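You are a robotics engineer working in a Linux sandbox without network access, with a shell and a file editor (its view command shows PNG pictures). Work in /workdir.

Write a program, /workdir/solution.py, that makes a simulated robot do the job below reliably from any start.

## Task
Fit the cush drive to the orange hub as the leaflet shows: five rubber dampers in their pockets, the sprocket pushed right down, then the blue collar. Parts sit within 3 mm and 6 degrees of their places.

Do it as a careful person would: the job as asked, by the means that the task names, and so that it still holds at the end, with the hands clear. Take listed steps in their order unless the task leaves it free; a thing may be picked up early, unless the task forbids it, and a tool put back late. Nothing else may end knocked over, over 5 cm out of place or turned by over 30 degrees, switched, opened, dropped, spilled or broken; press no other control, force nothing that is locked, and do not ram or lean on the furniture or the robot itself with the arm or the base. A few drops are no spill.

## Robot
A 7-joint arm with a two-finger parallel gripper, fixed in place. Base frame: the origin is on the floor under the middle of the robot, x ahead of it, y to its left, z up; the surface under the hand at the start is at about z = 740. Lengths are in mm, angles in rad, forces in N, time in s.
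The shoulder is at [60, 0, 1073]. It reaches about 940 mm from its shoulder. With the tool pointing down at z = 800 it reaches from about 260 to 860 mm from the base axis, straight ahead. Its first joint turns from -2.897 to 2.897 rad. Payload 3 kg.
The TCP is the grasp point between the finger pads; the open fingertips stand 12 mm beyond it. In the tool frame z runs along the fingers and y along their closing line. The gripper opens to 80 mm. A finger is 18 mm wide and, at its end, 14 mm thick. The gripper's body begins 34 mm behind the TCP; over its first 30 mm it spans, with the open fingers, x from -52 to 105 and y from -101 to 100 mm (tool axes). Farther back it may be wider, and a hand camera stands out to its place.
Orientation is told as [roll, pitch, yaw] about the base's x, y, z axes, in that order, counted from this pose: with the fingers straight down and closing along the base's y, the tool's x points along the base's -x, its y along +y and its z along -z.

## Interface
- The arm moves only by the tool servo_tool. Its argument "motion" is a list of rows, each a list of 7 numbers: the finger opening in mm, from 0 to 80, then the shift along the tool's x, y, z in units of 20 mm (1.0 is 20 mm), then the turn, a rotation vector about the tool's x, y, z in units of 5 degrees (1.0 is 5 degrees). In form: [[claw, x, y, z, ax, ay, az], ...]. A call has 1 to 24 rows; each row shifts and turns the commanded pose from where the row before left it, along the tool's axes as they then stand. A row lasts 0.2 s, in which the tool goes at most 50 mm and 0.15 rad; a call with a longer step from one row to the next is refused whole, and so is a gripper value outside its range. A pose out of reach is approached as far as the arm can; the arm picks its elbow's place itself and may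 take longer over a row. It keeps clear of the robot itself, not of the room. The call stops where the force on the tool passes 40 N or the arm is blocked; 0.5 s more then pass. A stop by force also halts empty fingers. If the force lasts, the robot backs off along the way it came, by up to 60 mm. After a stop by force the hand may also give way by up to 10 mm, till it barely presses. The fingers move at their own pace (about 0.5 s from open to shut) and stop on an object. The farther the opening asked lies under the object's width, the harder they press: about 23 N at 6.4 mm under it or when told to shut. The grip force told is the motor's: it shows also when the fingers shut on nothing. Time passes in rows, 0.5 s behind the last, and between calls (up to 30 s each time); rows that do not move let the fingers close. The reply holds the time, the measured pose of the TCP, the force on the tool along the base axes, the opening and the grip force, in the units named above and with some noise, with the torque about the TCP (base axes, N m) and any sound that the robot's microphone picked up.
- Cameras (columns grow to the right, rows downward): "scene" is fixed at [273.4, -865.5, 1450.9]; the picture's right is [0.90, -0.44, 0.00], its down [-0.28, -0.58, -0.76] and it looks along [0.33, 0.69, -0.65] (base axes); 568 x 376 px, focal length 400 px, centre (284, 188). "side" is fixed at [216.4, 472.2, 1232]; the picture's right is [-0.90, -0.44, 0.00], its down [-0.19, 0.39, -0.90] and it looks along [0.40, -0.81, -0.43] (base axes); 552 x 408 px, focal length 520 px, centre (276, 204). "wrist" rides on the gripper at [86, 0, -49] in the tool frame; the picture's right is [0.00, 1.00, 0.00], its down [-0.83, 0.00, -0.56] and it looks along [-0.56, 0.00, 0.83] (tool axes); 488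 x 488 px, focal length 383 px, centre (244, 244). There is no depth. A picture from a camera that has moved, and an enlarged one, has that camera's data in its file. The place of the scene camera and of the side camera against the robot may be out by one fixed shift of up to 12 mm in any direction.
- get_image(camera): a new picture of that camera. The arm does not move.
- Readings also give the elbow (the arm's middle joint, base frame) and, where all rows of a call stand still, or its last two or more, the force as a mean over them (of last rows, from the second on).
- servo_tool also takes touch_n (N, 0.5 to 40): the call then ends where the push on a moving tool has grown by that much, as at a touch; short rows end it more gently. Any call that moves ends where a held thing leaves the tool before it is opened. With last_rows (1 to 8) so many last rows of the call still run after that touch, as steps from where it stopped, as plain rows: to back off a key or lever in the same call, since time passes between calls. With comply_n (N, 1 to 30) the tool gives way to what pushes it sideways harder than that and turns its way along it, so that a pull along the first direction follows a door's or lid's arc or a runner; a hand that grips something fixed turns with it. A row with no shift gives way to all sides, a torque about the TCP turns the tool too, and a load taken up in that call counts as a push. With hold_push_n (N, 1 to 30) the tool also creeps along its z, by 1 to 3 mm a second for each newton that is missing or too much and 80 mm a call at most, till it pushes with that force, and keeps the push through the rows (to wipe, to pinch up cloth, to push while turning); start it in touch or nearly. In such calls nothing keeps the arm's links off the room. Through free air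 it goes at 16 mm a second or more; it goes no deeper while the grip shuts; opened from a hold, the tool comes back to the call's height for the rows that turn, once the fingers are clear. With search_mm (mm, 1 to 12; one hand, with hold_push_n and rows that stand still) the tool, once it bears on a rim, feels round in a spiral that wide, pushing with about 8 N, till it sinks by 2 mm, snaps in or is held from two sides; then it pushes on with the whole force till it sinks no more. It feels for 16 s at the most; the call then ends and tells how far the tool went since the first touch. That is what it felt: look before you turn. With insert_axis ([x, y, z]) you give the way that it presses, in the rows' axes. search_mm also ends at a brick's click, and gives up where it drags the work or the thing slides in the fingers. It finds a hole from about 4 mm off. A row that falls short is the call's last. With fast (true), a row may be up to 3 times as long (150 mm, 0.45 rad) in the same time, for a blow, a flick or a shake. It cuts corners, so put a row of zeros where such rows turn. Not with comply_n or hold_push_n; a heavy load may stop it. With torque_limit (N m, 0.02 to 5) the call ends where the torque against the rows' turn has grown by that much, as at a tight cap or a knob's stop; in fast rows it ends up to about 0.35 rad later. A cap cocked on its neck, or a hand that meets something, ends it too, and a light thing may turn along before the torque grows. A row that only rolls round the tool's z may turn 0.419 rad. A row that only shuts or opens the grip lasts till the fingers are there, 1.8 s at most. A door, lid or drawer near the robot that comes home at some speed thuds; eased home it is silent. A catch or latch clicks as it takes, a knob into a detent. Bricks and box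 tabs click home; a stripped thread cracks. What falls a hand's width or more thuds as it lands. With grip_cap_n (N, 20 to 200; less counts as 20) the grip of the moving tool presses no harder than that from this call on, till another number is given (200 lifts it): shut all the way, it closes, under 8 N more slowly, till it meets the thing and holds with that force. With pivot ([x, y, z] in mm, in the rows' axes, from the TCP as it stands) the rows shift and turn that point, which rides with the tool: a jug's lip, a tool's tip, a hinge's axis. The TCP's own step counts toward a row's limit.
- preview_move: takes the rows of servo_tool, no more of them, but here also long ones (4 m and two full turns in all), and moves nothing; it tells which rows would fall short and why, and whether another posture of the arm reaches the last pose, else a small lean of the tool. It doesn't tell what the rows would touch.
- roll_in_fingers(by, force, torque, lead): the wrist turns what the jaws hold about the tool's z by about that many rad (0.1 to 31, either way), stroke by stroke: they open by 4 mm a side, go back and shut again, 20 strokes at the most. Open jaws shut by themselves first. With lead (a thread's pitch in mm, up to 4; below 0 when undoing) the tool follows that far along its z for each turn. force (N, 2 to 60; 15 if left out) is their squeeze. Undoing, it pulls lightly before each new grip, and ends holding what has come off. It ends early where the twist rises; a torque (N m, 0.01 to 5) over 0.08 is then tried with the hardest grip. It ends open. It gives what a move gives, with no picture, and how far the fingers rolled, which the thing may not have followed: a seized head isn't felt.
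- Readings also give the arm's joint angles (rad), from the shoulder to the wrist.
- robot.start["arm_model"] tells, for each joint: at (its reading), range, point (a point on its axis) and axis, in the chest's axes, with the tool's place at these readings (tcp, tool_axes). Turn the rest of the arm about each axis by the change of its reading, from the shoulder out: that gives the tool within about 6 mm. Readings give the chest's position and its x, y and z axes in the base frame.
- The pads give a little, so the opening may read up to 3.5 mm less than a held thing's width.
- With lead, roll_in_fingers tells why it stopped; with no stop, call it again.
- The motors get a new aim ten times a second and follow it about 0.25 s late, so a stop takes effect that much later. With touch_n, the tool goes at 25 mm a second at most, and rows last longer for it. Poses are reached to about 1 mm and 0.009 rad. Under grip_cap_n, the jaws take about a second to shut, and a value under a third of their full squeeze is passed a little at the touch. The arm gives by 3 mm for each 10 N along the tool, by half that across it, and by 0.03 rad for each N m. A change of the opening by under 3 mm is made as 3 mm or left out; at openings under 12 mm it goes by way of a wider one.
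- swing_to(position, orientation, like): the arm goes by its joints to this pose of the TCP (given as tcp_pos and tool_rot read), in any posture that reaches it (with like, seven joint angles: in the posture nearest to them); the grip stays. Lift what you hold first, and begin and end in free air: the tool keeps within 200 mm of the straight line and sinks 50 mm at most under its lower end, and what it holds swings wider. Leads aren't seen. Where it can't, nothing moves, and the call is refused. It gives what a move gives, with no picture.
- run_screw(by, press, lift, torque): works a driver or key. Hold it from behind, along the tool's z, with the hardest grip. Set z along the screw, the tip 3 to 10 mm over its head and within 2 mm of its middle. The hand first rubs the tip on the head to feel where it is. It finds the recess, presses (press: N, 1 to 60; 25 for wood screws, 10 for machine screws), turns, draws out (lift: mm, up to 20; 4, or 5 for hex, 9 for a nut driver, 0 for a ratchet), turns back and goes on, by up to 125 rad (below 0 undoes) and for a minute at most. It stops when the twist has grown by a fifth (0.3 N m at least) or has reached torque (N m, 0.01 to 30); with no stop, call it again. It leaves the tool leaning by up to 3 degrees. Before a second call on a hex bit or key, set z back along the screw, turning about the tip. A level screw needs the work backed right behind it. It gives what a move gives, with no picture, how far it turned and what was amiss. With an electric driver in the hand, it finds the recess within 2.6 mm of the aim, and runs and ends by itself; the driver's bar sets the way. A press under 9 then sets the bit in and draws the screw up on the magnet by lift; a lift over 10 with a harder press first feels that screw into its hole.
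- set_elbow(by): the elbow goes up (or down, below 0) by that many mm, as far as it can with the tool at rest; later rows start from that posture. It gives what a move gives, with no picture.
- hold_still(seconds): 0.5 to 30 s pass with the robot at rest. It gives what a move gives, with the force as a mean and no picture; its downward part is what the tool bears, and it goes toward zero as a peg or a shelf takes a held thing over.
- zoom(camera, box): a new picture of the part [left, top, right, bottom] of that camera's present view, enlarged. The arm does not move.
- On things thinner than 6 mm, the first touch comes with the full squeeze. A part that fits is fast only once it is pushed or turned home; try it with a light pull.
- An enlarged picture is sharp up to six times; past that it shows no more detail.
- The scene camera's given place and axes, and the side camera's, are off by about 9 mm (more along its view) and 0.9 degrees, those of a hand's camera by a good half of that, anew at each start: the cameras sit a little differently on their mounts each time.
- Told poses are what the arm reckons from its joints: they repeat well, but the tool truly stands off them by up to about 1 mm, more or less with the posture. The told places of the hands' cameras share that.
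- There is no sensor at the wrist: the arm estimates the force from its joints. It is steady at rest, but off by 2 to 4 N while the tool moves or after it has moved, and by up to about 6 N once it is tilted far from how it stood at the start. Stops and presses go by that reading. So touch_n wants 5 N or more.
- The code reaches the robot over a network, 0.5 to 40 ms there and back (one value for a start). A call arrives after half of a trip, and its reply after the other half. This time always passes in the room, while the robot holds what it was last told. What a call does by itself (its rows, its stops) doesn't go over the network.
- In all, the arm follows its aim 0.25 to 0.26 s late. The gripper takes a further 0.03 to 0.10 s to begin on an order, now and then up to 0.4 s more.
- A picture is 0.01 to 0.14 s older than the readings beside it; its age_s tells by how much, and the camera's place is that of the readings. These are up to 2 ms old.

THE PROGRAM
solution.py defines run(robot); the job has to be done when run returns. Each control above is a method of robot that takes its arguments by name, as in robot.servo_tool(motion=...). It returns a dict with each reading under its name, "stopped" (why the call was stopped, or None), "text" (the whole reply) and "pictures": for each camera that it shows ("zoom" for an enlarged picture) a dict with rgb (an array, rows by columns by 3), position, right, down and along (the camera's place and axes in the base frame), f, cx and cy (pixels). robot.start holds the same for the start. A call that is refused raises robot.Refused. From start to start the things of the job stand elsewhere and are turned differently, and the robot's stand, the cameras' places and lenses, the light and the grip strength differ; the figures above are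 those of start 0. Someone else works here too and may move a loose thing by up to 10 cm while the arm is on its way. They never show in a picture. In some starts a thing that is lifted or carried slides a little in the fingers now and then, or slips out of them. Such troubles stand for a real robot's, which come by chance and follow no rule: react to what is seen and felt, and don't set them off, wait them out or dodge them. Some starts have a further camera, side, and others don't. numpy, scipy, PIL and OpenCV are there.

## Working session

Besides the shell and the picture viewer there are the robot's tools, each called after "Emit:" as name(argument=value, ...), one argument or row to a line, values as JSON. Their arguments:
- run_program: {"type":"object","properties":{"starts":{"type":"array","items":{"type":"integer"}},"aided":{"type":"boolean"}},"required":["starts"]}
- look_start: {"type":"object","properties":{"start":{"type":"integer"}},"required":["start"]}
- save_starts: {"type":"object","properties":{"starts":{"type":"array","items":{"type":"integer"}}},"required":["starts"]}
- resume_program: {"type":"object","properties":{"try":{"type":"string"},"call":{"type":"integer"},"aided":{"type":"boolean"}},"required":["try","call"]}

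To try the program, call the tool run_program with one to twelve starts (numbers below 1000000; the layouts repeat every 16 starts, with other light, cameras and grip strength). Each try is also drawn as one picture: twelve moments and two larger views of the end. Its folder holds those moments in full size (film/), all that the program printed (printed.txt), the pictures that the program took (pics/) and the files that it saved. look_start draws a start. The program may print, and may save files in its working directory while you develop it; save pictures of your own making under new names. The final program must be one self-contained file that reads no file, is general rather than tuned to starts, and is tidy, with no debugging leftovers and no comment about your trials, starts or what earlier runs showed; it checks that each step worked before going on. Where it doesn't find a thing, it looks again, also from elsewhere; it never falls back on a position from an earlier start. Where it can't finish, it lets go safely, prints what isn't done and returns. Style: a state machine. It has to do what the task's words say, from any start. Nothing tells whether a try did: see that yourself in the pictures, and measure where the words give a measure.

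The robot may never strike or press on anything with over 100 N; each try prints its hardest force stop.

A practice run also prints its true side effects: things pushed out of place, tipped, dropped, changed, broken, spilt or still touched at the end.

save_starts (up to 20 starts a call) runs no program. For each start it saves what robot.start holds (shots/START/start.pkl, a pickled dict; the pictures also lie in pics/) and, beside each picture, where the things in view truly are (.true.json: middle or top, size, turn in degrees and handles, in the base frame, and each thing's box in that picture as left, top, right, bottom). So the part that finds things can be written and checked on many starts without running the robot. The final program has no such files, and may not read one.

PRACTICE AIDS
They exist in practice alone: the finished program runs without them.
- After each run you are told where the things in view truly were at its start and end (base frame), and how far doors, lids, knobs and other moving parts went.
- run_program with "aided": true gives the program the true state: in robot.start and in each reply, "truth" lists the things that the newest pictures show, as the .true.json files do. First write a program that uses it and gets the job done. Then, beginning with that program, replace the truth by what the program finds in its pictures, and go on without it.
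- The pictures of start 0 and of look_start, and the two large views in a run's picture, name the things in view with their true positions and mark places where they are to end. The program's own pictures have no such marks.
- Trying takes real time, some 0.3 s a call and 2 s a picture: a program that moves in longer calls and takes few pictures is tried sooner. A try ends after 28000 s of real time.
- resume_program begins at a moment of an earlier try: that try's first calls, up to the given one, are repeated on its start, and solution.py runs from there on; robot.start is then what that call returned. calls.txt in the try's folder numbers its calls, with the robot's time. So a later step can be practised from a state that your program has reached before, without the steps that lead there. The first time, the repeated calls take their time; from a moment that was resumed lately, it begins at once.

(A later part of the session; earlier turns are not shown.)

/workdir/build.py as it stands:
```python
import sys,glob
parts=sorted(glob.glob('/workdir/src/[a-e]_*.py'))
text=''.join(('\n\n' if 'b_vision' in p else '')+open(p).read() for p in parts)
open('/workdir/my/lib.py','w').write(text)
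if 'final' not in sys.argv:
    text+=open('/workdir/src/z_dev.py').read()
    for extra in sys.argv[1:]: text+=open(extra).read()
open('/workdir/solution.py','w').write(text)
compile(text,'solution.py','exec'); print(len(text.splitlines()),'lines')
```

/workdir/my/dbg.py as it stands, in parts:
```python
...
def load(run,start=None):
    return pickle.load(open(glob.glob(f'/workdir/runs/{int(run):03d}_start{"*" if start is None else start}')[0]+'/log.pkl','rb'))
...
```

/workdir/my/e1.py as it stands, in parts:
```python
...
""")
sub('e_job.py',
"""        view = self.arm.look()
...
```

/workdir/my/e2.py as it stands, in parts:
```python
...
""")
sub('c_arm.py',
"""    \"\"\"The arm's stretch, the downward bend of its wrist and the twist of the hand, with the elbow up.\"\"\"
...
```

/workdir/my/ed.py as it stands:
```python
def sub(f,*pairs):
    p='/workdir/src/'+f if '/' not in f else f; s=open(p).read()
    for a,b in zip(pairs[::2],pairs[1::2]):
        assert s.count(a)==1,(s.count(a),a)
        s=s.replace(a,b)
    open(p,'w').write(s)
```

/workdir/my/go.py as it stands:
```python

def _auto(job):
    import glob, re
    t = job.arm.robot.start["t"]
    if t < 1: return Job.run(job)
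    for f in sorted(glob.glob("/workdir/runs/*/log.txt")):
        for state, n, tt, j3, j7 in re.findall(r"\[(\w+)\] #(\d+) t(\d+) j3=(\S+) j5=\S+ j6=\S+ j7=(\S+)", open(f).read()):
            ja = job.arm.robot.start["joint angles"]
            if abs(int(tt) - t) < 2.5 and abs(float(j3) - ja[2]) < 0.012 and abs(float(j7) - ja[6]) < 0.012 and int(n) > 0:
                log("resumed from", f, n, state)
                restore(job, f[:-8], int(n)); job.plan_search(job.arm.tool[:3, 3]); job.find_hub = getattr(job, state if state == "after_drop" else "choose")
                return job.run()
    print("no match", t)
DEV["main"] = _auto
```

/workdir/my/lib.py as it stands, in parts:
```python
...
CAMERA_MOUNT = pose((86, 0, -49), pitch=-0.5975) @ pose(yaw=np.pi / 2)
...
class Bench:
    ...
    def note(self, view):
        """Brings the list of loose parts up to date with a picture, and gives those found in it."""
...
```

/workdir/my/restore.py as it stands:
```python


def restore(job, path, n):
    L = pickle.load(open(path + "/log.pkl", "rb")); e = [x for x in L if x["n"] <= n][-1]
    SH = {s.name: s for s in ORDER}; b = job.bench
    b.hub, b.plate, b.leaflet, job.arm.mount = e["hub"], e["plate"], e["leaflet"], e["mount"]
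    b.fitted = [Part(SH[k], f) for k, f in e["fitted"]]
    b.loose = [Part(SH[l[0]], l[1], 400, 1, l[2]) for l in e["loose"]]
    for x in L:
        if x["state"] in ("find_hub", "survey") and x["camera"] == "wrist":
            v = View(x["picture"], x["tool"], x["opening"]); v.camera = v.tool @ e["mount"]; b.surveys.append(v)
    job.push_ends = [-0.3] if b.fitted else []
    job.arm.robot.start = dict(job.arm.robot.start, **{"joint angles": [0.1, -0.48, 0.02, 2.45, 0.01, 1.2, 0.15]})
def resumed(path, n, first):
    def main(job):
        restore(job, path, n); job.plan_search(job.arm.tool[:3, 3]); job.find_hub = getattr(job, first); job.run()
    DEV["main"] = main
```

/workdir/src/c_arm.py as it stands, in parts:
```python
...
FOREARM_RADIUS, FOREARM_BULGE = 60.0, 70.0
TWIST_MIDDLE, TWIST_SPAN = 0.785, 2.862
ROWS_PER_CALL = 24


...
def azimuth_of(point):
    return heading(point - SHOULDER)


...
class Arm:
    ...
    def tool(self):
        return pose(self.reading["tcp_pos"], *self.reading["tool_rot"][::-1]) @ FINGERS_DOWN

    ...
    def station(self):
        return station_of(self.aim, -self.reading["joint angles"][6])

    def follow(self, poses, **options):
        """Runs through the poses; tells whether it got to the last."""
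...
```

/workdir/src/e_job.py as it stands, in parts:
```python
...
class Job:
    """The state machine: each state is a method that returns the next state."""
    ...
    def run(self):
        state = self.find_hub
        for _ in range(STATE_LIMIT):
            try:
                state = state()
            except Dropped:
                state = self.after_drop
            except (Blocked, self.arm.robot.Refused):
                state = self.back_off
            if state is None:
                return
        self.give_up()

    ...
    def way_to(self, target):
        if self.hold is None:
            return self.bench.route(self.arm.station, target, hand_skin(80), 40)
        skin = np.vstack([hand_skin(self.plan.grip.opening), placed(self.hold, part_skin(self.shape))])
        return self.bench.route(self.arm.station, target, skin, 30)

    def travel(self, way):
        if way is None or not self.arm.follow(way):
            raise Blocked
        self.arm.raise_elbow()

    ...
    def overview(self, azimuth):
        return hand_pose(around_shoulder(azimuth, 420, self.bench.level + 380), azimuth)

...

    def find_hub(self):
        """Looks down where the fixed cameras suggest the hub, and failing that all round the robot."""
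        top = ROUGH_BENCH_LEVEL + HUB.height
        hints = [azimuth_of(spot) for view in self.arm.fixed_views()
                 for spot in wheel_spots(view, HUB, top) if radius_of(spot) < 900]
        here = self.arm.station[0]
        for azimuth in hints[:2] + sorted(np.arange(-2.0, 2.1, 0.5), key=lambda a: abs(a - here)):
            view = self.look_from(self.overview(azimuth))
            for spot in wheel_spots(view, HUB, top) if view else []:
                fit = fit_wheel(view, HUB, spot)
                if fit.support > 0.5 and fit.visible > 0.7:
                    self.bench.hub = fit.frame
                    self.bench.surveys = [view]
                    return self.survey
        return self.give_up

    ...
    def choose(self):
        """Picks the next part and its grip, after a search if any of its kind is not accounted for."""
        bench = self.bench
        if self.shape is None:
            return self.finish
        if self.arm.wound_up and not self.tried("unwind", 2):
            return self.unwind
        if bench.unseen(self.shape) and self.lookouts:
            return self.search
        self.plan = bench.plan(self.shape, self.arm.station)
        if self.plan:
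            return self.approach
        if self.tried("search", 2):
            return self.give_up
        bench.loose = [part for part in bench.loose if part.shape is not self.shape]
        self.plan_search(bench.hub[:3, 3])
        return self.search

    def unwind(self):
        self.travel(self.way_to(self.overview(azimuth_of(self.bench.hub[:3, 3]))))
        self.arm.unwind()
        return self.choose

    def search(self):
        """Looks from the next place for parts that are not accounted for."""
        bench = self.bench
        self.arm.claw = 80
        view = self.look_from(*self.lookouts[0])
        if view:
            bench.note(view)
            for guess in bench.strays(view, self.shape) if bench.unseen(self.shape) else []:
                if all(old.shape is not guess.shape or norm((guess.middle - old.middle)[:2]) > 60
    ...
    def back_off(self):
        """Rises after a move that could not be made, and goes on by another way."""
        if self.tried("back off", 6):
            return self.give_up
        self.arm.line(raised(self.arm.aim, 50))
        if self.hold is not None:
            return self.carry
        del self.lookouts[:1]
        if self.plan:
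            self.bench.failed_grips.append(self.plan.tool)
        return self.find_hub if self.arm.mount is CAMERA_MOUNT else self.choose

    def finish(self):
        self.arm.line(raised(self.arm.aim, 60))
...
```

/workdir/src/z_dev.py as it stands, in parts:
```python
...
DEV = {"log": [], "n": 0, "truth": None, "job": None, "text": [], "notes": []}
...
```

Emit:
resume_program(
  try="031_start122",
  call=3,
)

```text
start 122: the program ran to its end; ended at 3 s after 0 calls; force stops 0; side effects: none; picture: runs/032_start122/film.png
truly, at the start (base frame, mm): rubber damper middle [127.0, 464.0, 754.0], turned 44.0 degrees; rubber damper middle [211.0, 706.0, 754.0], turned 158.0 degrees; rubber damper middle [109.0, 372.0, 754.0], turned 45.0 degrees; rubber damper middle [-11.0, 520.0, 754.0], turned 88.0 degrees; rubber damper middle [33.0, 680.0, 754.0], turned -91.0 degrees; sprocket flange middle [324.0, 394.0, 768.0], turned 17.0 degrees; axle collar middle [633.0, 652.0, 749.0], turned -98.0 degrees
truly, at the end (base frame, mm): rubber damper middle [127.0, 464.0, 754.0], turned 44.0 degrees; rubber damper middle [211.0, 706.0, 754.0], turned 158.0 degrees; rubber damper middle [109.0, 372.0, 754.0], turned 45.0 degrees; rubber damper middle [-11.0, 520.0, 754.0], turned 88.0 degrees; rubber damper middle [33.0, 680.0, 754.0], turned -91.0 degrees; sprocket flange middle [324.0, 394.0, 768.0], turned 17.0 degrees; axle collar middle [633.0, 652.0, 749.0], turned -98.0 degrees
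t: 3.2
tcp_pos: [-69.5, 387.5, 1168.1]
tool_rot: [0.0, 0.005, 0.262]
contact_force: [0.6, -0.1, -0.5]
wrist_torque: [-0.14, 0.03, 0.07]
opening: 80.0
gripper_force: 0.1
joint angles: [0.066, -1.553, 0.836, 2.168, 1.087, 2.15, 0.625]
elbow: [-258.0, 40.0, 1134.0]
out of reach, approached as far as the arm can: row 4 (row 4: the arm would meet the robot's body; short by 21.0 mm and 0.087 rad)
joints allow a turn about the tool's z of: [1.396, 0.0]
chest position: [0.0, 0.1, 1072.9]
chest axes: [[1.0, 0.0, 0.0], [0.0, 1.0, 0.0], [0.0, 0.0, 1.0]]

{} real 0
```

Emit:
save_starts(
  starts=[122],
)

```text
shots/122: start.pkl, pics/000_scene.true.json, pics/000_wrist.true.json, pics/000_side.true.json
```

```bash
cd /workdir && python3 - <<'EOF'
import pickle,glob,numpy as np
np.set_printoptions(precision=2,suppress=True,linewidth=200)
for d in sorted(glob.glob('shots/*'),key=lambda d:int(d.split('/')[1])):
    s=pickle.load(open(d+'/start.pkl','rb')); k=int(d.split('/')[1])
    if k<16 or abs(s['joint angles'][2])>0.25 or k%16==10: print(k,k%16,np.array(s['tcp_pos']).round(),np.array(s['tool_rot']),np.array(s['joint angles']),np.array(s['elbow']).round())
print(len(glob.glob('shots/*')))
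EOF
for d in runs/02[345]* runs/03[01]*; do echo "$(basename $d) $(grep -m3 -h "^\[" $d/log.txt | sed 's/ t[0-9]* / /; s/ o[0-9.]*$//; s/j5=[-0-9.]* j6=[-0-9.]* //' | tr '\n' ' ')"; done | awk '{split($4,a,"="); if (a[2]>0.2||a[2]<-0.2) print}'
```

```text
0 0 [ 453.   59. 1134.] [ 0. -0.  0.] [ 0.12 -0.5   0.02  2.41  0.01  1.23  0.14] [ -20.   -8. 1390.]
1 1 [ 445.  305. 1103.] [0. 0. 0.] [ 0.66 -0.19  0.01  2.2   0.    1.13  0.67] [  76.   13. 1399.]
2 2 [ 380.  152. 1159.] [-0. -0. -0.] [ 0.38 -0.65  0.05  2.46  0.03  1.34  0.42] [ -59.  -44. 1374.]
3 3 [ 540.  -46. 1129.] [ 0.  0. -0.] [-0.08 -0.24 -0.02  2.18 -0.    1.2  -0.09] [  66.   -2. 1400.]
4 4 [ 453.   82. 1092.] [0. 0. 0.] [ 0.18 -0.46  0.02  2.49  0.01  1.12  0.2 ] [  -7.  -10. 1392.]
5 5 [ 449.  -15. 1111.] [0. 0. 0.] [ 0.   -0.52 -0.03  2.48 -0.02  1.18 -0.02] [ -25.   -3. 1388.]
6 6 [ 389. -272. 1136.] [0.   0.   0.01] [-0.24 -0.45 -0.39  2.32 -0.17  1.24 -0.55] [ -13.  -14. 1391.]
7 7 [ 374. -143. 1170.] [-0.  0.  0.] [-0.36 -0.69 -0.05  2.45 -0.04  1.38 -0.39] [ -69.   44. 1370.]
8 8 [  91.  379. 1077.] [0. 0. 0.] [ 1.31 -0.53  0.16  2.57  0.09  1.09  1.41] [  24.  -83. 1387.]
9 9 [ 357.  127. 1173.] [0. 0. 0.] [ 0.29 -0.76  0.08  2.48  0.06  1.42  0.34] [ -94.  -39. 1359.]
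10 10 [-165.  457. 1141.] [0. 0. 0.] [ 1.92 -0.16  0.1   2.07  0.02  1.23  2.01] [  42.   26. 1398.]
11 11 [ 271.  476. 1171.] [0. 0. 0.] [ 1.15 -0.13  0.01  1.96  0.    1.31  1.15] [  76.   37. 1397.]
12 12 [ 362.  227. 1110.] [ 0.  0. -0.] [ 0.67 -0.56 -0.02  2.52 -0.01  1.19  0.66] [ -16.  -62. 1385.]
13 13 [ 136.  498. 1178.] [0. 0. 0.] [ 1.32 -0.18  0.09  2.    0.02  1.32  1.41] [  59.   24. 1399.]
14 14 [ 330.  453. 1109.] [0. 0. 0.] [ 1.03 -0.09  0.    2.07  0.    1.16  1.03] [  88.   47. 1395.]
15 15 [ 400.  152. 1098.] [0. 0. 0.] [ 0.38 -0.57  0.03  2.55  0.02  1.16  0.4 ] [ -34.  -35. 1384.]
122 10 [-125.  362. 1180.] [0. 0. 0.] [ 0.95 -0.79  0.8   2.24  0.53  1.52  1.55] [ -94. -114. 1337.]
17
024_start116 [find_hub] #0 j3=-0.52 j7=0.75 [survey] #6 j3=-0.34 j7=0.13 [calibrate] #13 j3=0.01 j7=0.01 
024_start117 [find_hub] #0 j3=0.38 j7=1.48 [survey] #5 j3=-0.14 j7=0.05 [calibrate] #11 j3=0.04 j7=-0.01 
024_start118 [find_hub] #0 j3=-0.43 j7=-0.33 [survey] #5 j3=-0.26 j7=0.10 [calibrate] #11 j3=-0.03 j7=0.02 
024_start119 [find_hub] #0 j3=-0.82 j7=-0.59 [survey] #5 j3=-0.39 j7=0.15 [calibrate] #12 j3=-0.01 j7=0.00 
030_start32 [find_hub] #0 j3=-0.32 j7=-0.38 [survey] #5 j3=-0.20 j7=0.08 [calibrate] #11 j3=-0.01 j7=0.01 
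031_start122 [find_hub] #0 j3=0.80 j7=1.55 [back_off] #3 j3=0.84 j7=0.62 [find_hub] #4 j3=0.72 j7=0.58 
```

```bash
cd /workdir && cat > my/p.py <<'EOF'
from ed import sub
sub('c_arm.py',
'''TWIST_MIDDLE, TWIST_SPAN = 0.785, 2.862
''','''TWIST_MIDDLE, TWIST_SPAN = 0.785, 2.862
ELBOW_UP = (-0.45, 0.0, 2.4, 0.0, 1.2, 0.0)
''',
'''    def unwind(self):
        """Swings the arm back to the posture that it started in; the tool must be high above everything."""
        like = [self.station[0], *self.robot.start["joint angles"][1:]]
        self.reading = self.robot.swing_to(position=self.reading["tcp_pos"], orientation=self.reading["tool_rot"],
                                           like=[float(angle) for angle in like])
        self.aim = self.tool
''','''    def swing(self, position):
        """Goes there by the joints, with the elbow up and the hand straight; the way must be high and free."""
        azimuth = float(azimuth_of(position))
        with suppress(self.robot.Refused):
            self.reading = self.robot.swing_to(position=position.tolist(), orientation=[0.0, 0.0, azimuth],
                                               like=[azimuth, *ELBOW_UP])
        self.aim = self.tool
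''')
sub('e_job.py',
'''        state = self.find_hub
''','''        state = self.unwind
''',
'''    def unwind(self):
        self.travel(self.way_to(self.overview(azimuth_of(self.bench.hub[:3, 3]))))
        self.arm.unwind()
        return self.choose

''','',
'''    def find_hub(self):
''','''    def unwind(self):
        """High above the bench, the arm takes the posture that all its moves are planned for."""
        arm = self.arm
        home = self.overview(arm.station[0])
        safe_height = home[2, 3] - 50
        if arm.tool[2, 3] < safe_height:
            arm.follow(self.way_to(home) or [])
        if arm.tool[2, 3] > safe_height:
            arm.swing(home[:3, 3])
        return self.find_hub if arm.mount is CAMERA_MOUNT else self.choose

    def find_hub(self):
''',
'''        return self.find_hub if self.arm.mount is CAMERA_MOUNT else self.choose

    def finish''','''        return self.unwind

    def finish''')
sub('/workdir/my/restore.py','job.find_hub = getattr(job, first)','job.unwind = lambda: (job.__dict__.pop("unwind"), getattr(job, first))[1]')
sub('/workdir/my/go.py','job.find_hub = getattr(job, state if state == "after_drop" else "choose")','first = getattr(job, state if state == "after_drop" else "choose"); job.unwind = lambda: (job.__dict__.pop("unwind"), first)[1]')
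EOF
(cd my && python3 p.py) && cat > my/early.py <<'EOF'

def _stop(self):
    r = self.arm.reading
    note("start", np.round(self.arm.robot.start["joint angles"], 1).tolist(), "calibrated at #%d" % DEV["n"], "hub", self.bench.hub[:3, 3].round(1).tolist(), "loose", len(self.bench.loose))
Job.choose = _stop
EOF
python3 build.py my/early.py
```

```text
2006 lines
```

Emit:
save_starts(
  starts=[138,154,170,186,202,218,234,250,136,152,168,184,141,157,135,151,167,134,150,166],
)

```text
shots/138: start.pkl, pics/000_scene.true.json, pics/000_wrist.true.json, pics/000_side.true.json
shots/154: start.pkl, pics/000_scene.true.json, pics/000_wrist.true.json, pics/000_side.true.json
shots/170: start.pkl, pics/000_scene.true.json, pics/000_wrist.true.json, pics/000_side.true.json
shots/186: start.pkl, pics/000_scene.true.json, pics/000_wrist.true.json, pics/000_side.true.json
shots/202: start.pkl, pics/000_scene.true.json, pics/000_wrist.true.json, pics/000_side.true.json
shots/218: start.pkl, pics/000_scene.true.json, pics/000_wrist.true.json, pics/000_side.true.json
shots/234: start.pkl, pics/000_scene.true.json, pics/000_wrist.true.json, pics/000_side.true.json
shots/250: start.pkl, pics/000_scene.true.json, pics/000_wrist.true.json, pics/000_side.true.json
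shots/136: start.pkl, pics/000_scene.true.json, pics/000_wrist.true.json, pics/000_side.true.json
shots/152: start.pkl, pics/000_scene.true.json, pics/000_wrist.true.json, pics/000_side.true.json
shots/168: start.pkl, pics/000_scene.true.json, pics/000_wrist.true.json, pics/000_side.true.json
shots/184: start.pkl, pics/000_scene.true.json, pics/000_wrist.true.json, pics/000_side.true.json
shots/141: start.pkl, pics/000_scene.true.json, pics/000_wrist.true.json, pics/000_side.true.json
shots/157: start.pkl, pics/000_scene.true.json, pics/000_wrist.true.json, pics/000_side.true.json
shots/135: start.pkl, pics/000_scene.true.json, pics/000_wrist.true.json, pics/000_side.true.json
shots/151: start.pkl, pics/000_scene.true.json, pics/000_wrist.true.json, pics/000_side.true.json
shots/167: start.pkl, pics/000_scene.true.json, pics/000_wrist.true.json, pics/000_side.true.json
shots/134: start.pkl, pics/000_scene.true.json, pics/000_wrist.true.json, pics/000_side.true.json
shots/150: start.pkl, pics/000_scene.true.json, pics/000_wrist.true.json, pics/000_side.true.json
shots/166: start.pkl, pics/000_scene.true.json, pics/000_wrist.true.json, pics/000_side.true.json
```

```bash
cd /workdir && python3 - <<'EOF'
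import pickle,glob,numpy as np
np.set_printoptions(precision=2,suppress=True,linewidth=200)
for d in sorted(glob.glob('shots/*'),key=lambda d:int(d.split('/')[1])):
    s=pickle.load(open(d+'/start.pkl','rb')); k=int(d.split('/')[1]); p=np.array(s['tcp_pos'])
    if k>16: print(k,k%16,p.round(),'az%.2f r%.0f'%(np.arctan2(p[1],p[0]-60),np.hypot(p[0]-60,p[1])),np.array(s['joint angles']),list(s['pictures']),np.array(s['chest position']))
EOF
```

```text
122 10 [-125.  362. 1180.] az2.04 r406 [ 0.95 -0.79  0.8   2.24  0.53  1.52  1.55] ['scene', 'wrist', 'side'] [   0.     0.1 1072.9]
134 6 [ 478.  228. 1165.] az0.50 r477 [ 0.47 -0.27  0.02  2.12  0.01  1.29  0.49] ['scene', 'wrist', 'side'] [   0.1   -0.1 1073.1]
135 7 [ 484.   23. 1112.] az0.05 r424 [ 0.04 -0.41  0.01  2.38  0.01  1.16  0.05] ['scene', 'wrist', 'side'] [   0.1    0.2 1073.1]
136 8 [ 457.  -60. 1128.] az-0.15 r401 [-0.11 -0.49 -0.03  2.42 -0.01  1.21 -0.13] ['scene', 'wrist', 'side'] [   0.     0.2 1073.1]
138 10 [ 337.  312. 1132.] az0.85 r417 [ 0.82 -0.44  0.02  2.36  0.01  1.22  0.84] ['scene', 'wrist', 'side'] [   0.1    0.1 1072.9]
141 13 [ 402.   83. 1172.] az0.24 r352 [ 0.2  -0.66  0.03  2.43  0.02  1.38  0.22] ['scene', 'wrist', 'side'] [  -0.1    0.  1072.9]
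150 6 [ 312. -409. 1095.] az-1.02 r481 [-0.99 -0.22 -0.03  2.25 -0.01  1.11 -1.02] ['scene', 'wrist', 'side'] [   0.1   -0.2 1073. ]
151 7 [ 400.   91. 1150.] az0.26 r352 [ 0.2  -0.66  0.05  2.48  0.03  1.32  0.23] ['scene', 'wrist', 'side'] [  -0.1   -0.1 1073. ]
152 8 [ 142.  347. 1136.] az1.34 r357 [ 1.3  -0.64  0.03  2.5   0.02  1.28  1.32] ['scene', 'wrist', 'side'] [  -0.2   -0.  1072.7]
154 10 [  71.  538. 1101.] az1.55 r538 [ 1.4  -0.05  0.15  2.05  0.01  1.14  1.55] ['scene', 'wrist', 'side'] [  -0.    0. 1073.]
157 13 [ 122.  527. 1147.] az1.45 r531 [ 1.32 -0.1   0.12  1.98  0.01  1.25  1.44] ['scene', 'wrist', 'side'] [  -0.1   -0.  1072.9]
166 6 [ 319. -366. 1174.] az-0.95 r448 [-0.01 -0.53 -0.77  2.17 -0.36  1.39 -0.64] ['scene', 'wrist', 'side'] [  -0.2    0.  1073.2]
167 7 [ 530.  -17. 1143.] az-0.04 r470 [-0.01 -0.28 -0.02  2.19 -0.01  1.23 -0.03] ['scene', 'wrist', 'side'] [  -0.    -0.  1072.9]
168 8 [ 288.  475. 1101.] az1.12 r527 [ 1.1  -0.08  0.02  2.09  0.    1.14  1.12] ['scene', 'wrist', 'side'] [  -0.2   -0.1 1073. ]
170 10 [ 377.  245. 1139.] az0.66 r401 [ 0.62 -0.49  0.03  2.39  0.02  1.24  0.64] ['scene', 'wrist', 'side'] [   0.    -0.1 1073. ]
184 8 [ 280.  356. 1170.] az1.02 r419 [ 1.03 -0.44 -0.01  2.27 -0.    1.32  1.02] ['scene', 'wrist', 'side'] [   0.    -0.  1073.1]
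186 10 [ 378.  334. 1131.] az0.81 r461 [ 0.79 -0.3   0.02  2.24  0.01  1.2   0.81] ['scene', 'wrist', 'side'] [   0.1    0.  1073. ]
202 10 [ 448.  283. 1102.] az0.63 r481 [ 0.61 -0.22  0.02  2.24  0.01  1.13  0.62] ['scene', 'wrist', 'side'] [  -0.2   -0.  1072.8]
218 10 [ -26.  493. 1179.] az1.74 r500 [ 0.82 -0.3   0.82  2.01  0.23  1.35  1.56] ['scene', 'wrist', 'side'] [   0.     0.1 1072.8]
234 10 [ 111.  421. 1140.] az1.45 r424 [ 1.32 -0.42  0.11  2.33  0.05  1.24  1.41] ['scene', 'wrist', 'side'] [   0.    -0.2 1073.1]
250 10 [ 440.  205. 1102.] az0.50 r432 [ 0.49 -0.38  0.01  2.38  0.    1.13  0.49] ['scene', 'wrist', 'side'] [  -0.1   -0.  1073.1]
```

Emit:
run_program(
  starts=[122,218,166,119,154,136,152,141],
  aided=true,
)

```text
start 122: the program ran to its end; ended at 16 s after 35 calls; force stops 0; side effects: none; picture: runs/035_start122/film.png
truly, at the start (base frame, mm): rubber damper middle [127.0, 464.0, 754.0], turned 44.0 degrees; rubber damper middle [211.0, 706.0, 754.0], turned 158.0 degrees; rubber damper middle [109.0, 372.0, 754.0], turned 45.0 degrees; rubber damper middle [-11.0, 520.0, 754.0], turned 88.0 degrees; rubber damper middle [33.0, 680.0, 754.0], turned -91.0 degrees; sprocket flange middle [324.0, 394.0, 768.0], turned 17.0 degrees; axle collar middle [633.0, 652.0, 749.0], turned -98.0 degrees
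truly, at the end (base frame, mm): rubber damper middle [127.0, 464.0, 754.0], turned 44.0 degrees; rubber damper middle [211.0, 706.0, 754.0], turned 158.0 degrees; rubber damper middle [109.0, 372.0, 754.0], turned 45.0 degrees; rubber damper middle [-11.0, 520.0, 754.0], turned 88.0 degrees; rubber damper middle [33.0, 680.0, 754.0], turned -91.0 degrees; sprocket flange middle [324.0, 394.0, 768.0], turned 17.0 degrees; axle collar middle [633.0, 652.0, 749.0], turned -98.0 degrees
Not fitted: 5 x damper, 1 x sprocket, 1 x collar
back_off@find_hub#3 damper z1169 hub-1; back_off@find_hub#7 damper z1193 hub-1; back_off@find_hub#11 damper z1194 hub-1; back_off@find_hub#15 damper z1194 hub-1; back_off@find_hub#19 damper z1194 hub-1; back_off@find_hub#23 damper z1194 hub-1; back_off@find_hub#27 damper z1194 hub-1; give_up@back_off#27 damper z1194 hub-1
{'unwind': 7} real 11

start 218: the program ran to its end; ended at 34 s after 27 calls; force stops 0; side effects: none; picture: runs/035_start218/film.png
truly, at the start (base frame, mm): rubber damper middle [127.0, 464.0, 754.0], turned 44.0 degrees; rubber damper middle [211.0, 706.0, 754.0], turned 158.0 degrees; rubber damper middle [109.0, 372.0, 754.0], turned 45.0 degrees; rubber damper middle [-11.0, 520.0, 754.0], turned 88.0 degrees; rubber damper middle [33.0, 680.0, 754.0], turned -91.0 degrees; sprocket flange middle [324.0, 394.0, 768.0], turned 17.0 degrees; axle collar middle [633.0, 652.0, 749.0], turned -98.0 degrees
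truly, at the end (base frame, mm): rubber damper middle [127.0, 464.0, 754.0], turned 44.0 degrees; rubber damper middle [211.0, 706.0, 754.0], turned 158.0 degrees; rubber damper middle [109.0, 372.0, 754.0], turned 45.0 degrees; rubber damper middle [-11.0, 520.0, 754.0], turned 88.0 degrees; rubber damper middle [33.0, 680.0, 754.0], turned -91.0 degrees; sprocket flange middle [324.0, 394.0, 768.0], turned 17.0 degrees; axle collar middle [633.0, 652.0, 749.0], turned -98.0 degrees; leaflet middle [211.0, 888.0, 873.0], turned 6.0 degrees
start [0.8, -0.3, 0.8, 2.0, 0.2, 1.3, 1.6] calibrated at #27 hub [251.1, 589.9, 824.4] loose 6
{'unwind': 1} real 18

start 166: the program ran to its end; ended at 35 s after 28 calls; force stops 0; side effects: none; picture: runs/035_start166/film.png
truly, at the start (base frame, mm): rubber damper middle [446.0, -28.0, 754.0], turned 13.0 degrees; rubber damper middle [593.0, 53.0, 754.0], turned 104.0 degrees; rubber damper middle [413.0, 75.0, 754.0], turned 47.0 degrees; rubber damper middle [561.0, 223.0, 754.0], turned -174.0 degrees; rubber damper middle [732.0, 63.0, 754.0], turned 162.0 degrees; sprocket flange middle [682.0, -289.0, 768.0], turned 39.0 degrees; axle collar middle [528.0, -358.0, 749.0], turned -94.0 degrees
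truly, at the end (base frame, mm): rubber damper middle [446.0, -28.0, 754.0], turned 13.0 degrees; rubber damper middle [593.0, 53.0, 754.0], turned 104.0 degrees; rubber damper middle [413.0, 75.0, 754.0], turned 47.0 degrees; rubber damper middle [561.0, 223.0, 754.0], turned -174.0 degrees; rubber damper middle [732.0, 63.0, 754.0], turned 162.0 degrees; sprocket flange middle [682.0, -289.0, 768.0], turned 39.0 degrees; axle collar middle [528.0, -358.0, 749.0], turned -94.0 degrees; leaflet middle [932.0, -75.0, 873.0], turned -93.0 degrees
start [-0.0, -0.5, -0.8, 2.2, -0.4, 1.4, -0.6] calibrated at #28 hub [590.2, -100.0, 823.5] loose 7
{'unwind': 1} real 21

start 119: the program ran to its end; ended at 33 s after 28 calls; force stops 0; side effects: none; picture: runs/035_start119/film.png
truly, at the start (base frame, mm): rubber damper middle [511.0, -42.0, 754.0], turned -93.0 degrees; rubber damper middle [624.0, -41.0, 754.0], turned 67.0 degrees; rubber damper middle [462.0, 65.0, 754.0], turned 60.0 degrees; rubber damper middle [554.0, 67.0, 754.0], turned 25.0 degrees; rubber damper middle [685.0, 91.0, 754.0], turned 169.0 degrees; sprocket flange middle [645.0, -362.0, 768.0], turned -15.0 degrees; axle collar middle [468.0, -455.0, 749.0], turned -142.0 degrees
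truly, at the end (base frame, mm): rubber damper middle [511.0, -42.0, 754.0], turned -93.0 degrees; rubber damper middle [624.0, -41.0, 754.0], turned 67.0 degrees; rubber damper middle [462.0, 65.0, 754.0], turned 60.0 degrees; rubber damper middle [554.0, 67.0, 754.0], turned 25.0 degrees; rubber damper middle [685.0, 91.0, 754.0], turned 169.0 degrees; sprocket flange middle [645.0, -362.0, 768.0], turned -15.0 degrees; axle collar middle [468.0, -455.0, 749.0], turned -142.0 degrees; leaflet middle [911.0, -31.0, 873.0], turned -98.0 degrees
start [0.0, -0.5, -0.8, 2.3, -0.4, 1.2, -0.6] calibrated at #28 hub [589.9, -149.5, 823.4] loose 7
{'unwind': 1} real 21

start 154: the program ran to its end; ended at 34 s after 27 calls; force stops 0; side effects: none; picture: runs/035_start154/film.png
truly, at the start (base frame, mm): rubber damper middle [127.0, 464.0, 754.0], turned 44.0 degrees; rubber damper middle [211.0, 706.0, 754.0], turned 158.0 degrees; rubber damper middle [109.0, 372.0, 754.0], turned 45.0 degrees; rubber damper middle [-11.0, 520.0, 754.0], turned 88.0 degrees; rubber damper middle [33.0, 680.0, 754.0], turned -91.0 degrees; sprocket flange middle [324.0, 394.0, 768.0], turned 17.0 degrees; axle collar middle [633.0, 652.0, 749.0], turned -98.0 degrees
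truly, at the end (base frame, mm): rubber damper middle [127.0, 464.0, 754.0], turned 44.0 degrees; rubber damper middle [211.0, 706.0, 754.0], turned 158.0 degrees; rubber damper middle [109.0, 372.0, 754.0], turned 45.0 degrees; rubber damper middle [-11.0, 520.0, 754.0], turned 88.0 degrees; rubber damper middle [33.0, 680.0, 754.0], turned -91.0 degrees; sprocket flange middle [324.0, 394.0, 768.0], turned 17.0 degrees; axle collar middle [633.0, 652.0, 749.0], turned -98.0 degrees; leaflet middle [211.0, 888.0, 873.0], turned 6.0 degrees
start [1.4, -0.1, 0.1, 2.1, 0.0, 1.1, 1.5] calibrated at #27 hub [250.5, 590.1, 823.3] loose 6
{'unwind': 1} real 18

start 136: the program ran to its end; ended at 35 s after 29 calls; force stops 0; side effects: none; picture: runs/035_start136/film.png
truly, at the start (base frame, mm): rubber damper middle [560.0, 341.0, 754.0], turned -131.0 degrees; rubber damper middle [572.0, 445.0, 754.0], turned -167.0 degrees; rubber damper middle [384.0, 449.0, 754.0], turned -140.0 degrees; rubber damper middle [492.0, 674.0, 754.0], turned 47.0 degrees; rubber damper middle [592.0, 603.0, 754.0], turned -147.0 degrees; sprocket flange middle [622.0, 191.0, 768.0], turned 152.0 degrees; axle collar middle [784.0, 82.0, 749.0], turned 22.0 degrees
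truly, at the end (base frame, mm): rubber damper middle [560.0, 341.0, 754.0], turned -131.0 degrees; rubber damper middle [572.0, 445.0, 754.0], turned -167.0 degrees; rubber damper middle [384.0, 449.0, 754.0], turned -140.0 degrees; rubber damper middle [492.0, 674.0, 754.0], turned 47.0 degrees; rubber damper middle [592.0, 603.0, 754.0], turned -147.0 degrees; sprocket flange middle [622.0, 191.0, 768.0], turned 152.0 degrees; axle collar middle [784.0, 82.0, 749.0], turned 22.0 degrees; leaflet middle [805.0, 648.0, 873.0], turned -35.0 degrees
calibration error 0.50 z824.8; start [-0.1, -0.5, -0.0, 2.4, -0.0, 1.2, -0.1] calibrated at #29 hub [665.6, 381.8, 824.8] loose 7
{'unwind': 1} real 20

start 152: the program ran to its end; ended at 35 s after 28 calls; force stops 0; side effects: none; picture: runs/035_start152/film.png
truly, at the start (base frame, mm): rubber damper middle [560.0, 341.0, 754.0], turned -131.0 degrees; rubber damper middle [572.0, 445.0, 754.0], turned -167.0 degrees; rubber damper middle [384.0, 449.0, 754.0], turned -140.0 degrees; rubber damper middle [492.0, 674.0, 754.0], turned 47.0 degrees; rubber damper middle [592.0, 603.0, 754.0], turned -147.0 degrees; sprocket flange middle [622.0, 191.0, 768.0], turned 152.0 degrees; axle collar middle [784.0, 82.0, 749.0], turned 22.0 degrees
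truly, at the end (base frame, mm): rubber damper middle [560.0, 341.0, 754.0], turned -131.0 degrees; rubber damper middle [572.0, 445.0, 754.0], turned -167.0 degrees; rubber damper middle [384.0, 449.0, 754.0], turned -140.0 degrees; rubber damper middle [492.0, 674.0, 754.0], turned 47.0 degrees; rubber damper middle [592.0, 603.0, 754.0], turned -147.0 degrees; sprocket flange middle [622.0, 191.0, 768.0], turned 152.0 degrees; axle collar middle [784.0, 82.0, 749.0], turned 22.0 degrees; leaflet middle [805.0, 648.0, 873.0], turned -35.0 degrees
start [1.3, -0.6, 0.0, 2.5, 0.0, 1.3, 1.3] calibrated at #28 hub [664.6, 381.8, 824.2] loose 7
{'unwind': 1} real 19

start 141: the program ran to its end; ended at 31 s after 27 calls; force stops 0; side effects: none; picture: runs/035_start141/film.png
truly, at the start (base frame, mm): rubber damper middle [425.0, 351.0, 754.0], turned -137.0 degrees; rubber damper middle [541.0, 337.0, 754.0], turned 160.0 degrees; rubber damper middle [345.0, 418.0, 754.0], turned 1.0 degrees; rubber damper middle [478.0, 555.0, 754.0], turned -6.0 degrees; rubber damper middle [624.0, 528.0, 754.0], turned -134.0 degrees; sprocket flange middle [778.0, 201.0, 768.0], turned 130.0 degrees; axle collar middle [670.0, 61.0, 749.0], turned -130.0 degrees
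truly, at the end (base frame, mm): rubber damper middle [425.0, 351.0, 754.0], turned -137.0 degrees; rubber damper middle [541.0, 337.0, 754.0], turned 160.0 degrees; rubber damper middle [345.0, 418.0, 754.0], turned 1.0 degrees; rubber damper middle [478.0, 555.0, 754.0], turned -6.0 degrees; rubber damper middle [624.0, 528.0, 754.0], turned -134.0 degrees; sprocket flange middle [778.0, 201.0, 768.0], turned 130.0 degrees; axle collar middle [670.0, 61.0, 749.0], turned -130.0 degrees; leaflet middle [814.0, 585.0, 873.0], turned -33.0 degrees
calibration error 0.24 z822.6; start [0.2, -0.7, 0.0, 2.4, 0.0, 1.4, 0.2] calibrated at #27 hub [628.9, 275.4, 822.6] loose 7
{'unwind': 1} real 18
```

```bash
cd /workdir && head -5 runs/035_start122/calls.txt; head -3 runs/035_start218/calls.txt; cat > my/probe.py <<'EOF'

def _m(job):
    arm = job.arm; r = arm.robot
    home = job.overview(arm.station[0]); az = float(arm.station[0])
    def sw(pos, ori, like):
        try:
            x = r.swing_to(position=list(map(float, pos)), orientation=ori, **({} if like is None else dict(like=like))); print("ok", x["t"], x["joint angles"], x["tcp_pos"]); return True
        except r.Refused as e: print("refused", np.round(pos), ori, like, e)
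    sw(home[:3, 3], [0.0, 0.0, az], [az, *ELBOW_UP]) or sw(arm.tool[:3, 3], [0.0, 0.0, 0.0], [az, *ELBOW_UP[:-1], az]) or sw(home[:3, 3], [0.0, 0.0, az], None)
DEV["main"] = _m
EOF
python3 build.py my/probe.py
```

```text
1 0.1 s get_image
2 0.1 s get_image
3 3.1 s servo_tool
4 4.3 s servo_tool
5 4.3 s get_image
1 2.9 s swing_to
2 2.9 s get_image
3 2.9 s get_image
2011 lines
```

Emit:
run_program(
  starts=[122],
  aided=true,
)

```text
start 122: the program ran to its end; ended at 4 s after 3 calls; force stops 0; side effects: none; picture: runs/036_start122/film.png
truly, at the start (base frame, mm): rubber damper middle [127.0, 464.0, 754.0], turned 44.0 degrees; rubber damper middle [211.0, 706.0, 754.0], turned 158.0 degrees; rubber damper middle [109.0, 372.0, 754.0], turned 45.0 degrees; rubber damper middle [-11.0, 520.0, 754.0], turned 88.0 degrees; rubber damper middle [33.0, 680.0, 754.0], turned -91.0 degrees; sprocket flange middle [324.0, 394.0, 768.0], turned 17.0 degrees; axle collar middle [633.0, 652.0, 749.0], turned -98.0 degrees
truly, at the end (base frame, mm): rubber damper middle [127.0, 464.0, 754.0], turned 44.0 degrees; rubber damper middle [211.0, 706.0, 754.0], turned 158.0 degrees; rubber damper middle [109.0, 372.0, 754.0], turned 45.0 degrees; rubber damper middle [-11.0, 520.0, 754.0], turned 88.0 degrees; rubber damper middle [33.0, 680.0, 754.0], turned -91.0 degrees; sprocket flange middle [324.0, 394.0, 768.0], turned 17.0 degrees; axle collar middle [633.0, 652.0, 749.0], turned -98.0 degrees
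refused [-131.  374. 1123.] [0.0, 0.0, 2.0431422409703828] [2.0431422409703828, -0.45, 0.0, 2.4, 0.0, 1.2, 0.0] it found no way there; nothing moved
refused [-125.  362. 1180.] [0.0, 0.0, 0.0] [2.0431422409703828, -0.45, 0.0, 2.4, 0.0, 1.2, 2.0431422409703828] it found no way there; nothing moved
ok 4.0 [0.635, -1.07, 1.009, 2.297, 0.84, 1.604, -0.719] [-131.0, 374.5, 1123.3]

{} real 1
```

```bash
cd /workdir; cat build.py; cat my/probe.py; cat my/early.py; wc -l src/*.py; grep -n "swing\|unwind\|ELBOW_UP" src/*.py
```

```text
import sys,glob
parts=sorted(glob.glob('/workdir/src/[a-e]_*.py'))
text=''.join(('\n\n' if 'b_vision' in p else '')+open(p).read() for p in parts)
open('/workdir/my/lib.py','w').write(text)
if 'final' not in sys.argv:
    text+=open('/workdir/src/z_dev.py').read()
    for extra in sys.argv[1:]: text+=open(extra).read()
open('/workdir/solution.py','w').write(text)
compile(text,'solution.py','exec'); print(len(text.splitlines()),'lines')

def _m(job):
    arm = job.arm; r = arm.robot
    home = job.overview(arm.station[0]); az = float(arm.station[0])
    def sw(pos, ori, like):
        try:
            x = r.swing_to(position=list(map(float, pos)), orientation=ori, **({} if like is None else dict(like=like))); print("ok", x["t"], x["joint angles"], x["tcp_pos"]); return True
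        except r.Refused as e: print("refused", np.round(pos), ori, like, e)
    sw(home[:3, 3], [0.0, 0.0, az], [az, *ELBOW_UP]) or sw(arm.tool[:3, 3], [0.0, 0.0, 0.0], [az, *ELBOW_UP[:-1], az]) or sw(home[:3, 3], [0.0, 0.0, az], None)
DEV["main"] = _m

def _stop(self):
    r = self.arm.reading
    note("start", np.round(self.arm.robot.start["joint angles"], 1).tolist(), "calibrated at #%d" % DEV["n"], "hub", self.bench.hub[:3, 3].round(1).tolist(), "loose", len(self.bench.loose))
Job.choose = _stop
  466 src/a_shapes.py
  459 src/b_vision.py
  208 src/c_arm.py
  332 src/d_bench.py
  434 src/e_job.py
  100 src/z_dev.py
 1999 total
src/b_vision.py:325:        starts = [view.tool @ pose((x, 0, z), pitch=swing) @ hold @ squeeze for x, z, swing in slips]
src/c_arm.py:10:ELBOW_UP = (-0.45, 0.0, 2.4, 0.0, 1.2, 0.0)
src/c_arm.py:37:    The last is given twice: as it is, and as it would be if the wrist did not swing sideways.
src/c_arm.py:54:    """The arm's stretch, its wrist's downward bend and sideways swing, and the hand's twist."""
src/c_arm.py:69:    stretch, bend, swing, twist = posture(tool)
src/c_arm.py:70:    if not 290 < stretch < 708 or bend < -0.3 or (bend < 0.2 and swing > 0.7):
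src/c_arm.py:72:    strains = [(stretch - 670) / 25, (0.5 - bend) / 0.15, (swing - 0.8) / 0.2,
src/c_arm.py:156:        """Turning the hand far swings the elbow out; this brings it back over the line to the wrist."""
src/c_arm.py:167:    def swing(self, position):
src/c_arm.py:171:            self.reading = self.robot.swing_to(position=position.tolist(), orientation=[0.0, 0.0, azimuth],
src/c_arm.py:172:                                               like=[azimuth, *ELBOW_UP])
src/e_job.py:27:        state = self.unwind
src/e_job.py:123:    def unwind(self):
src/e_job.py:131:            arm.swing(home[:3, 3])
src/e_job.py:189:        if self.arm.wound_up and not self.tried("unwind", 2):
src/e_job.py:190:            return self.unwind
src/e_job.py:415:        return self.unwind
src/z_dev.py:70:for _n in [n for n in vars(Job) if n in "find_hub survey calibrate choose search examine approach grasp set_aside carry insert press inspect take_out after_drop back_off finish give_up turn_over unwind".split()]: _state(_n)
src/z_dev.py:98:        print({k: DEV["counts"][k] for k in ("search", "examine", "set_aside", "turn_over", "unwind") if DEV["counts"][k]}, "real %.0f" % (time.time() - t))
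```

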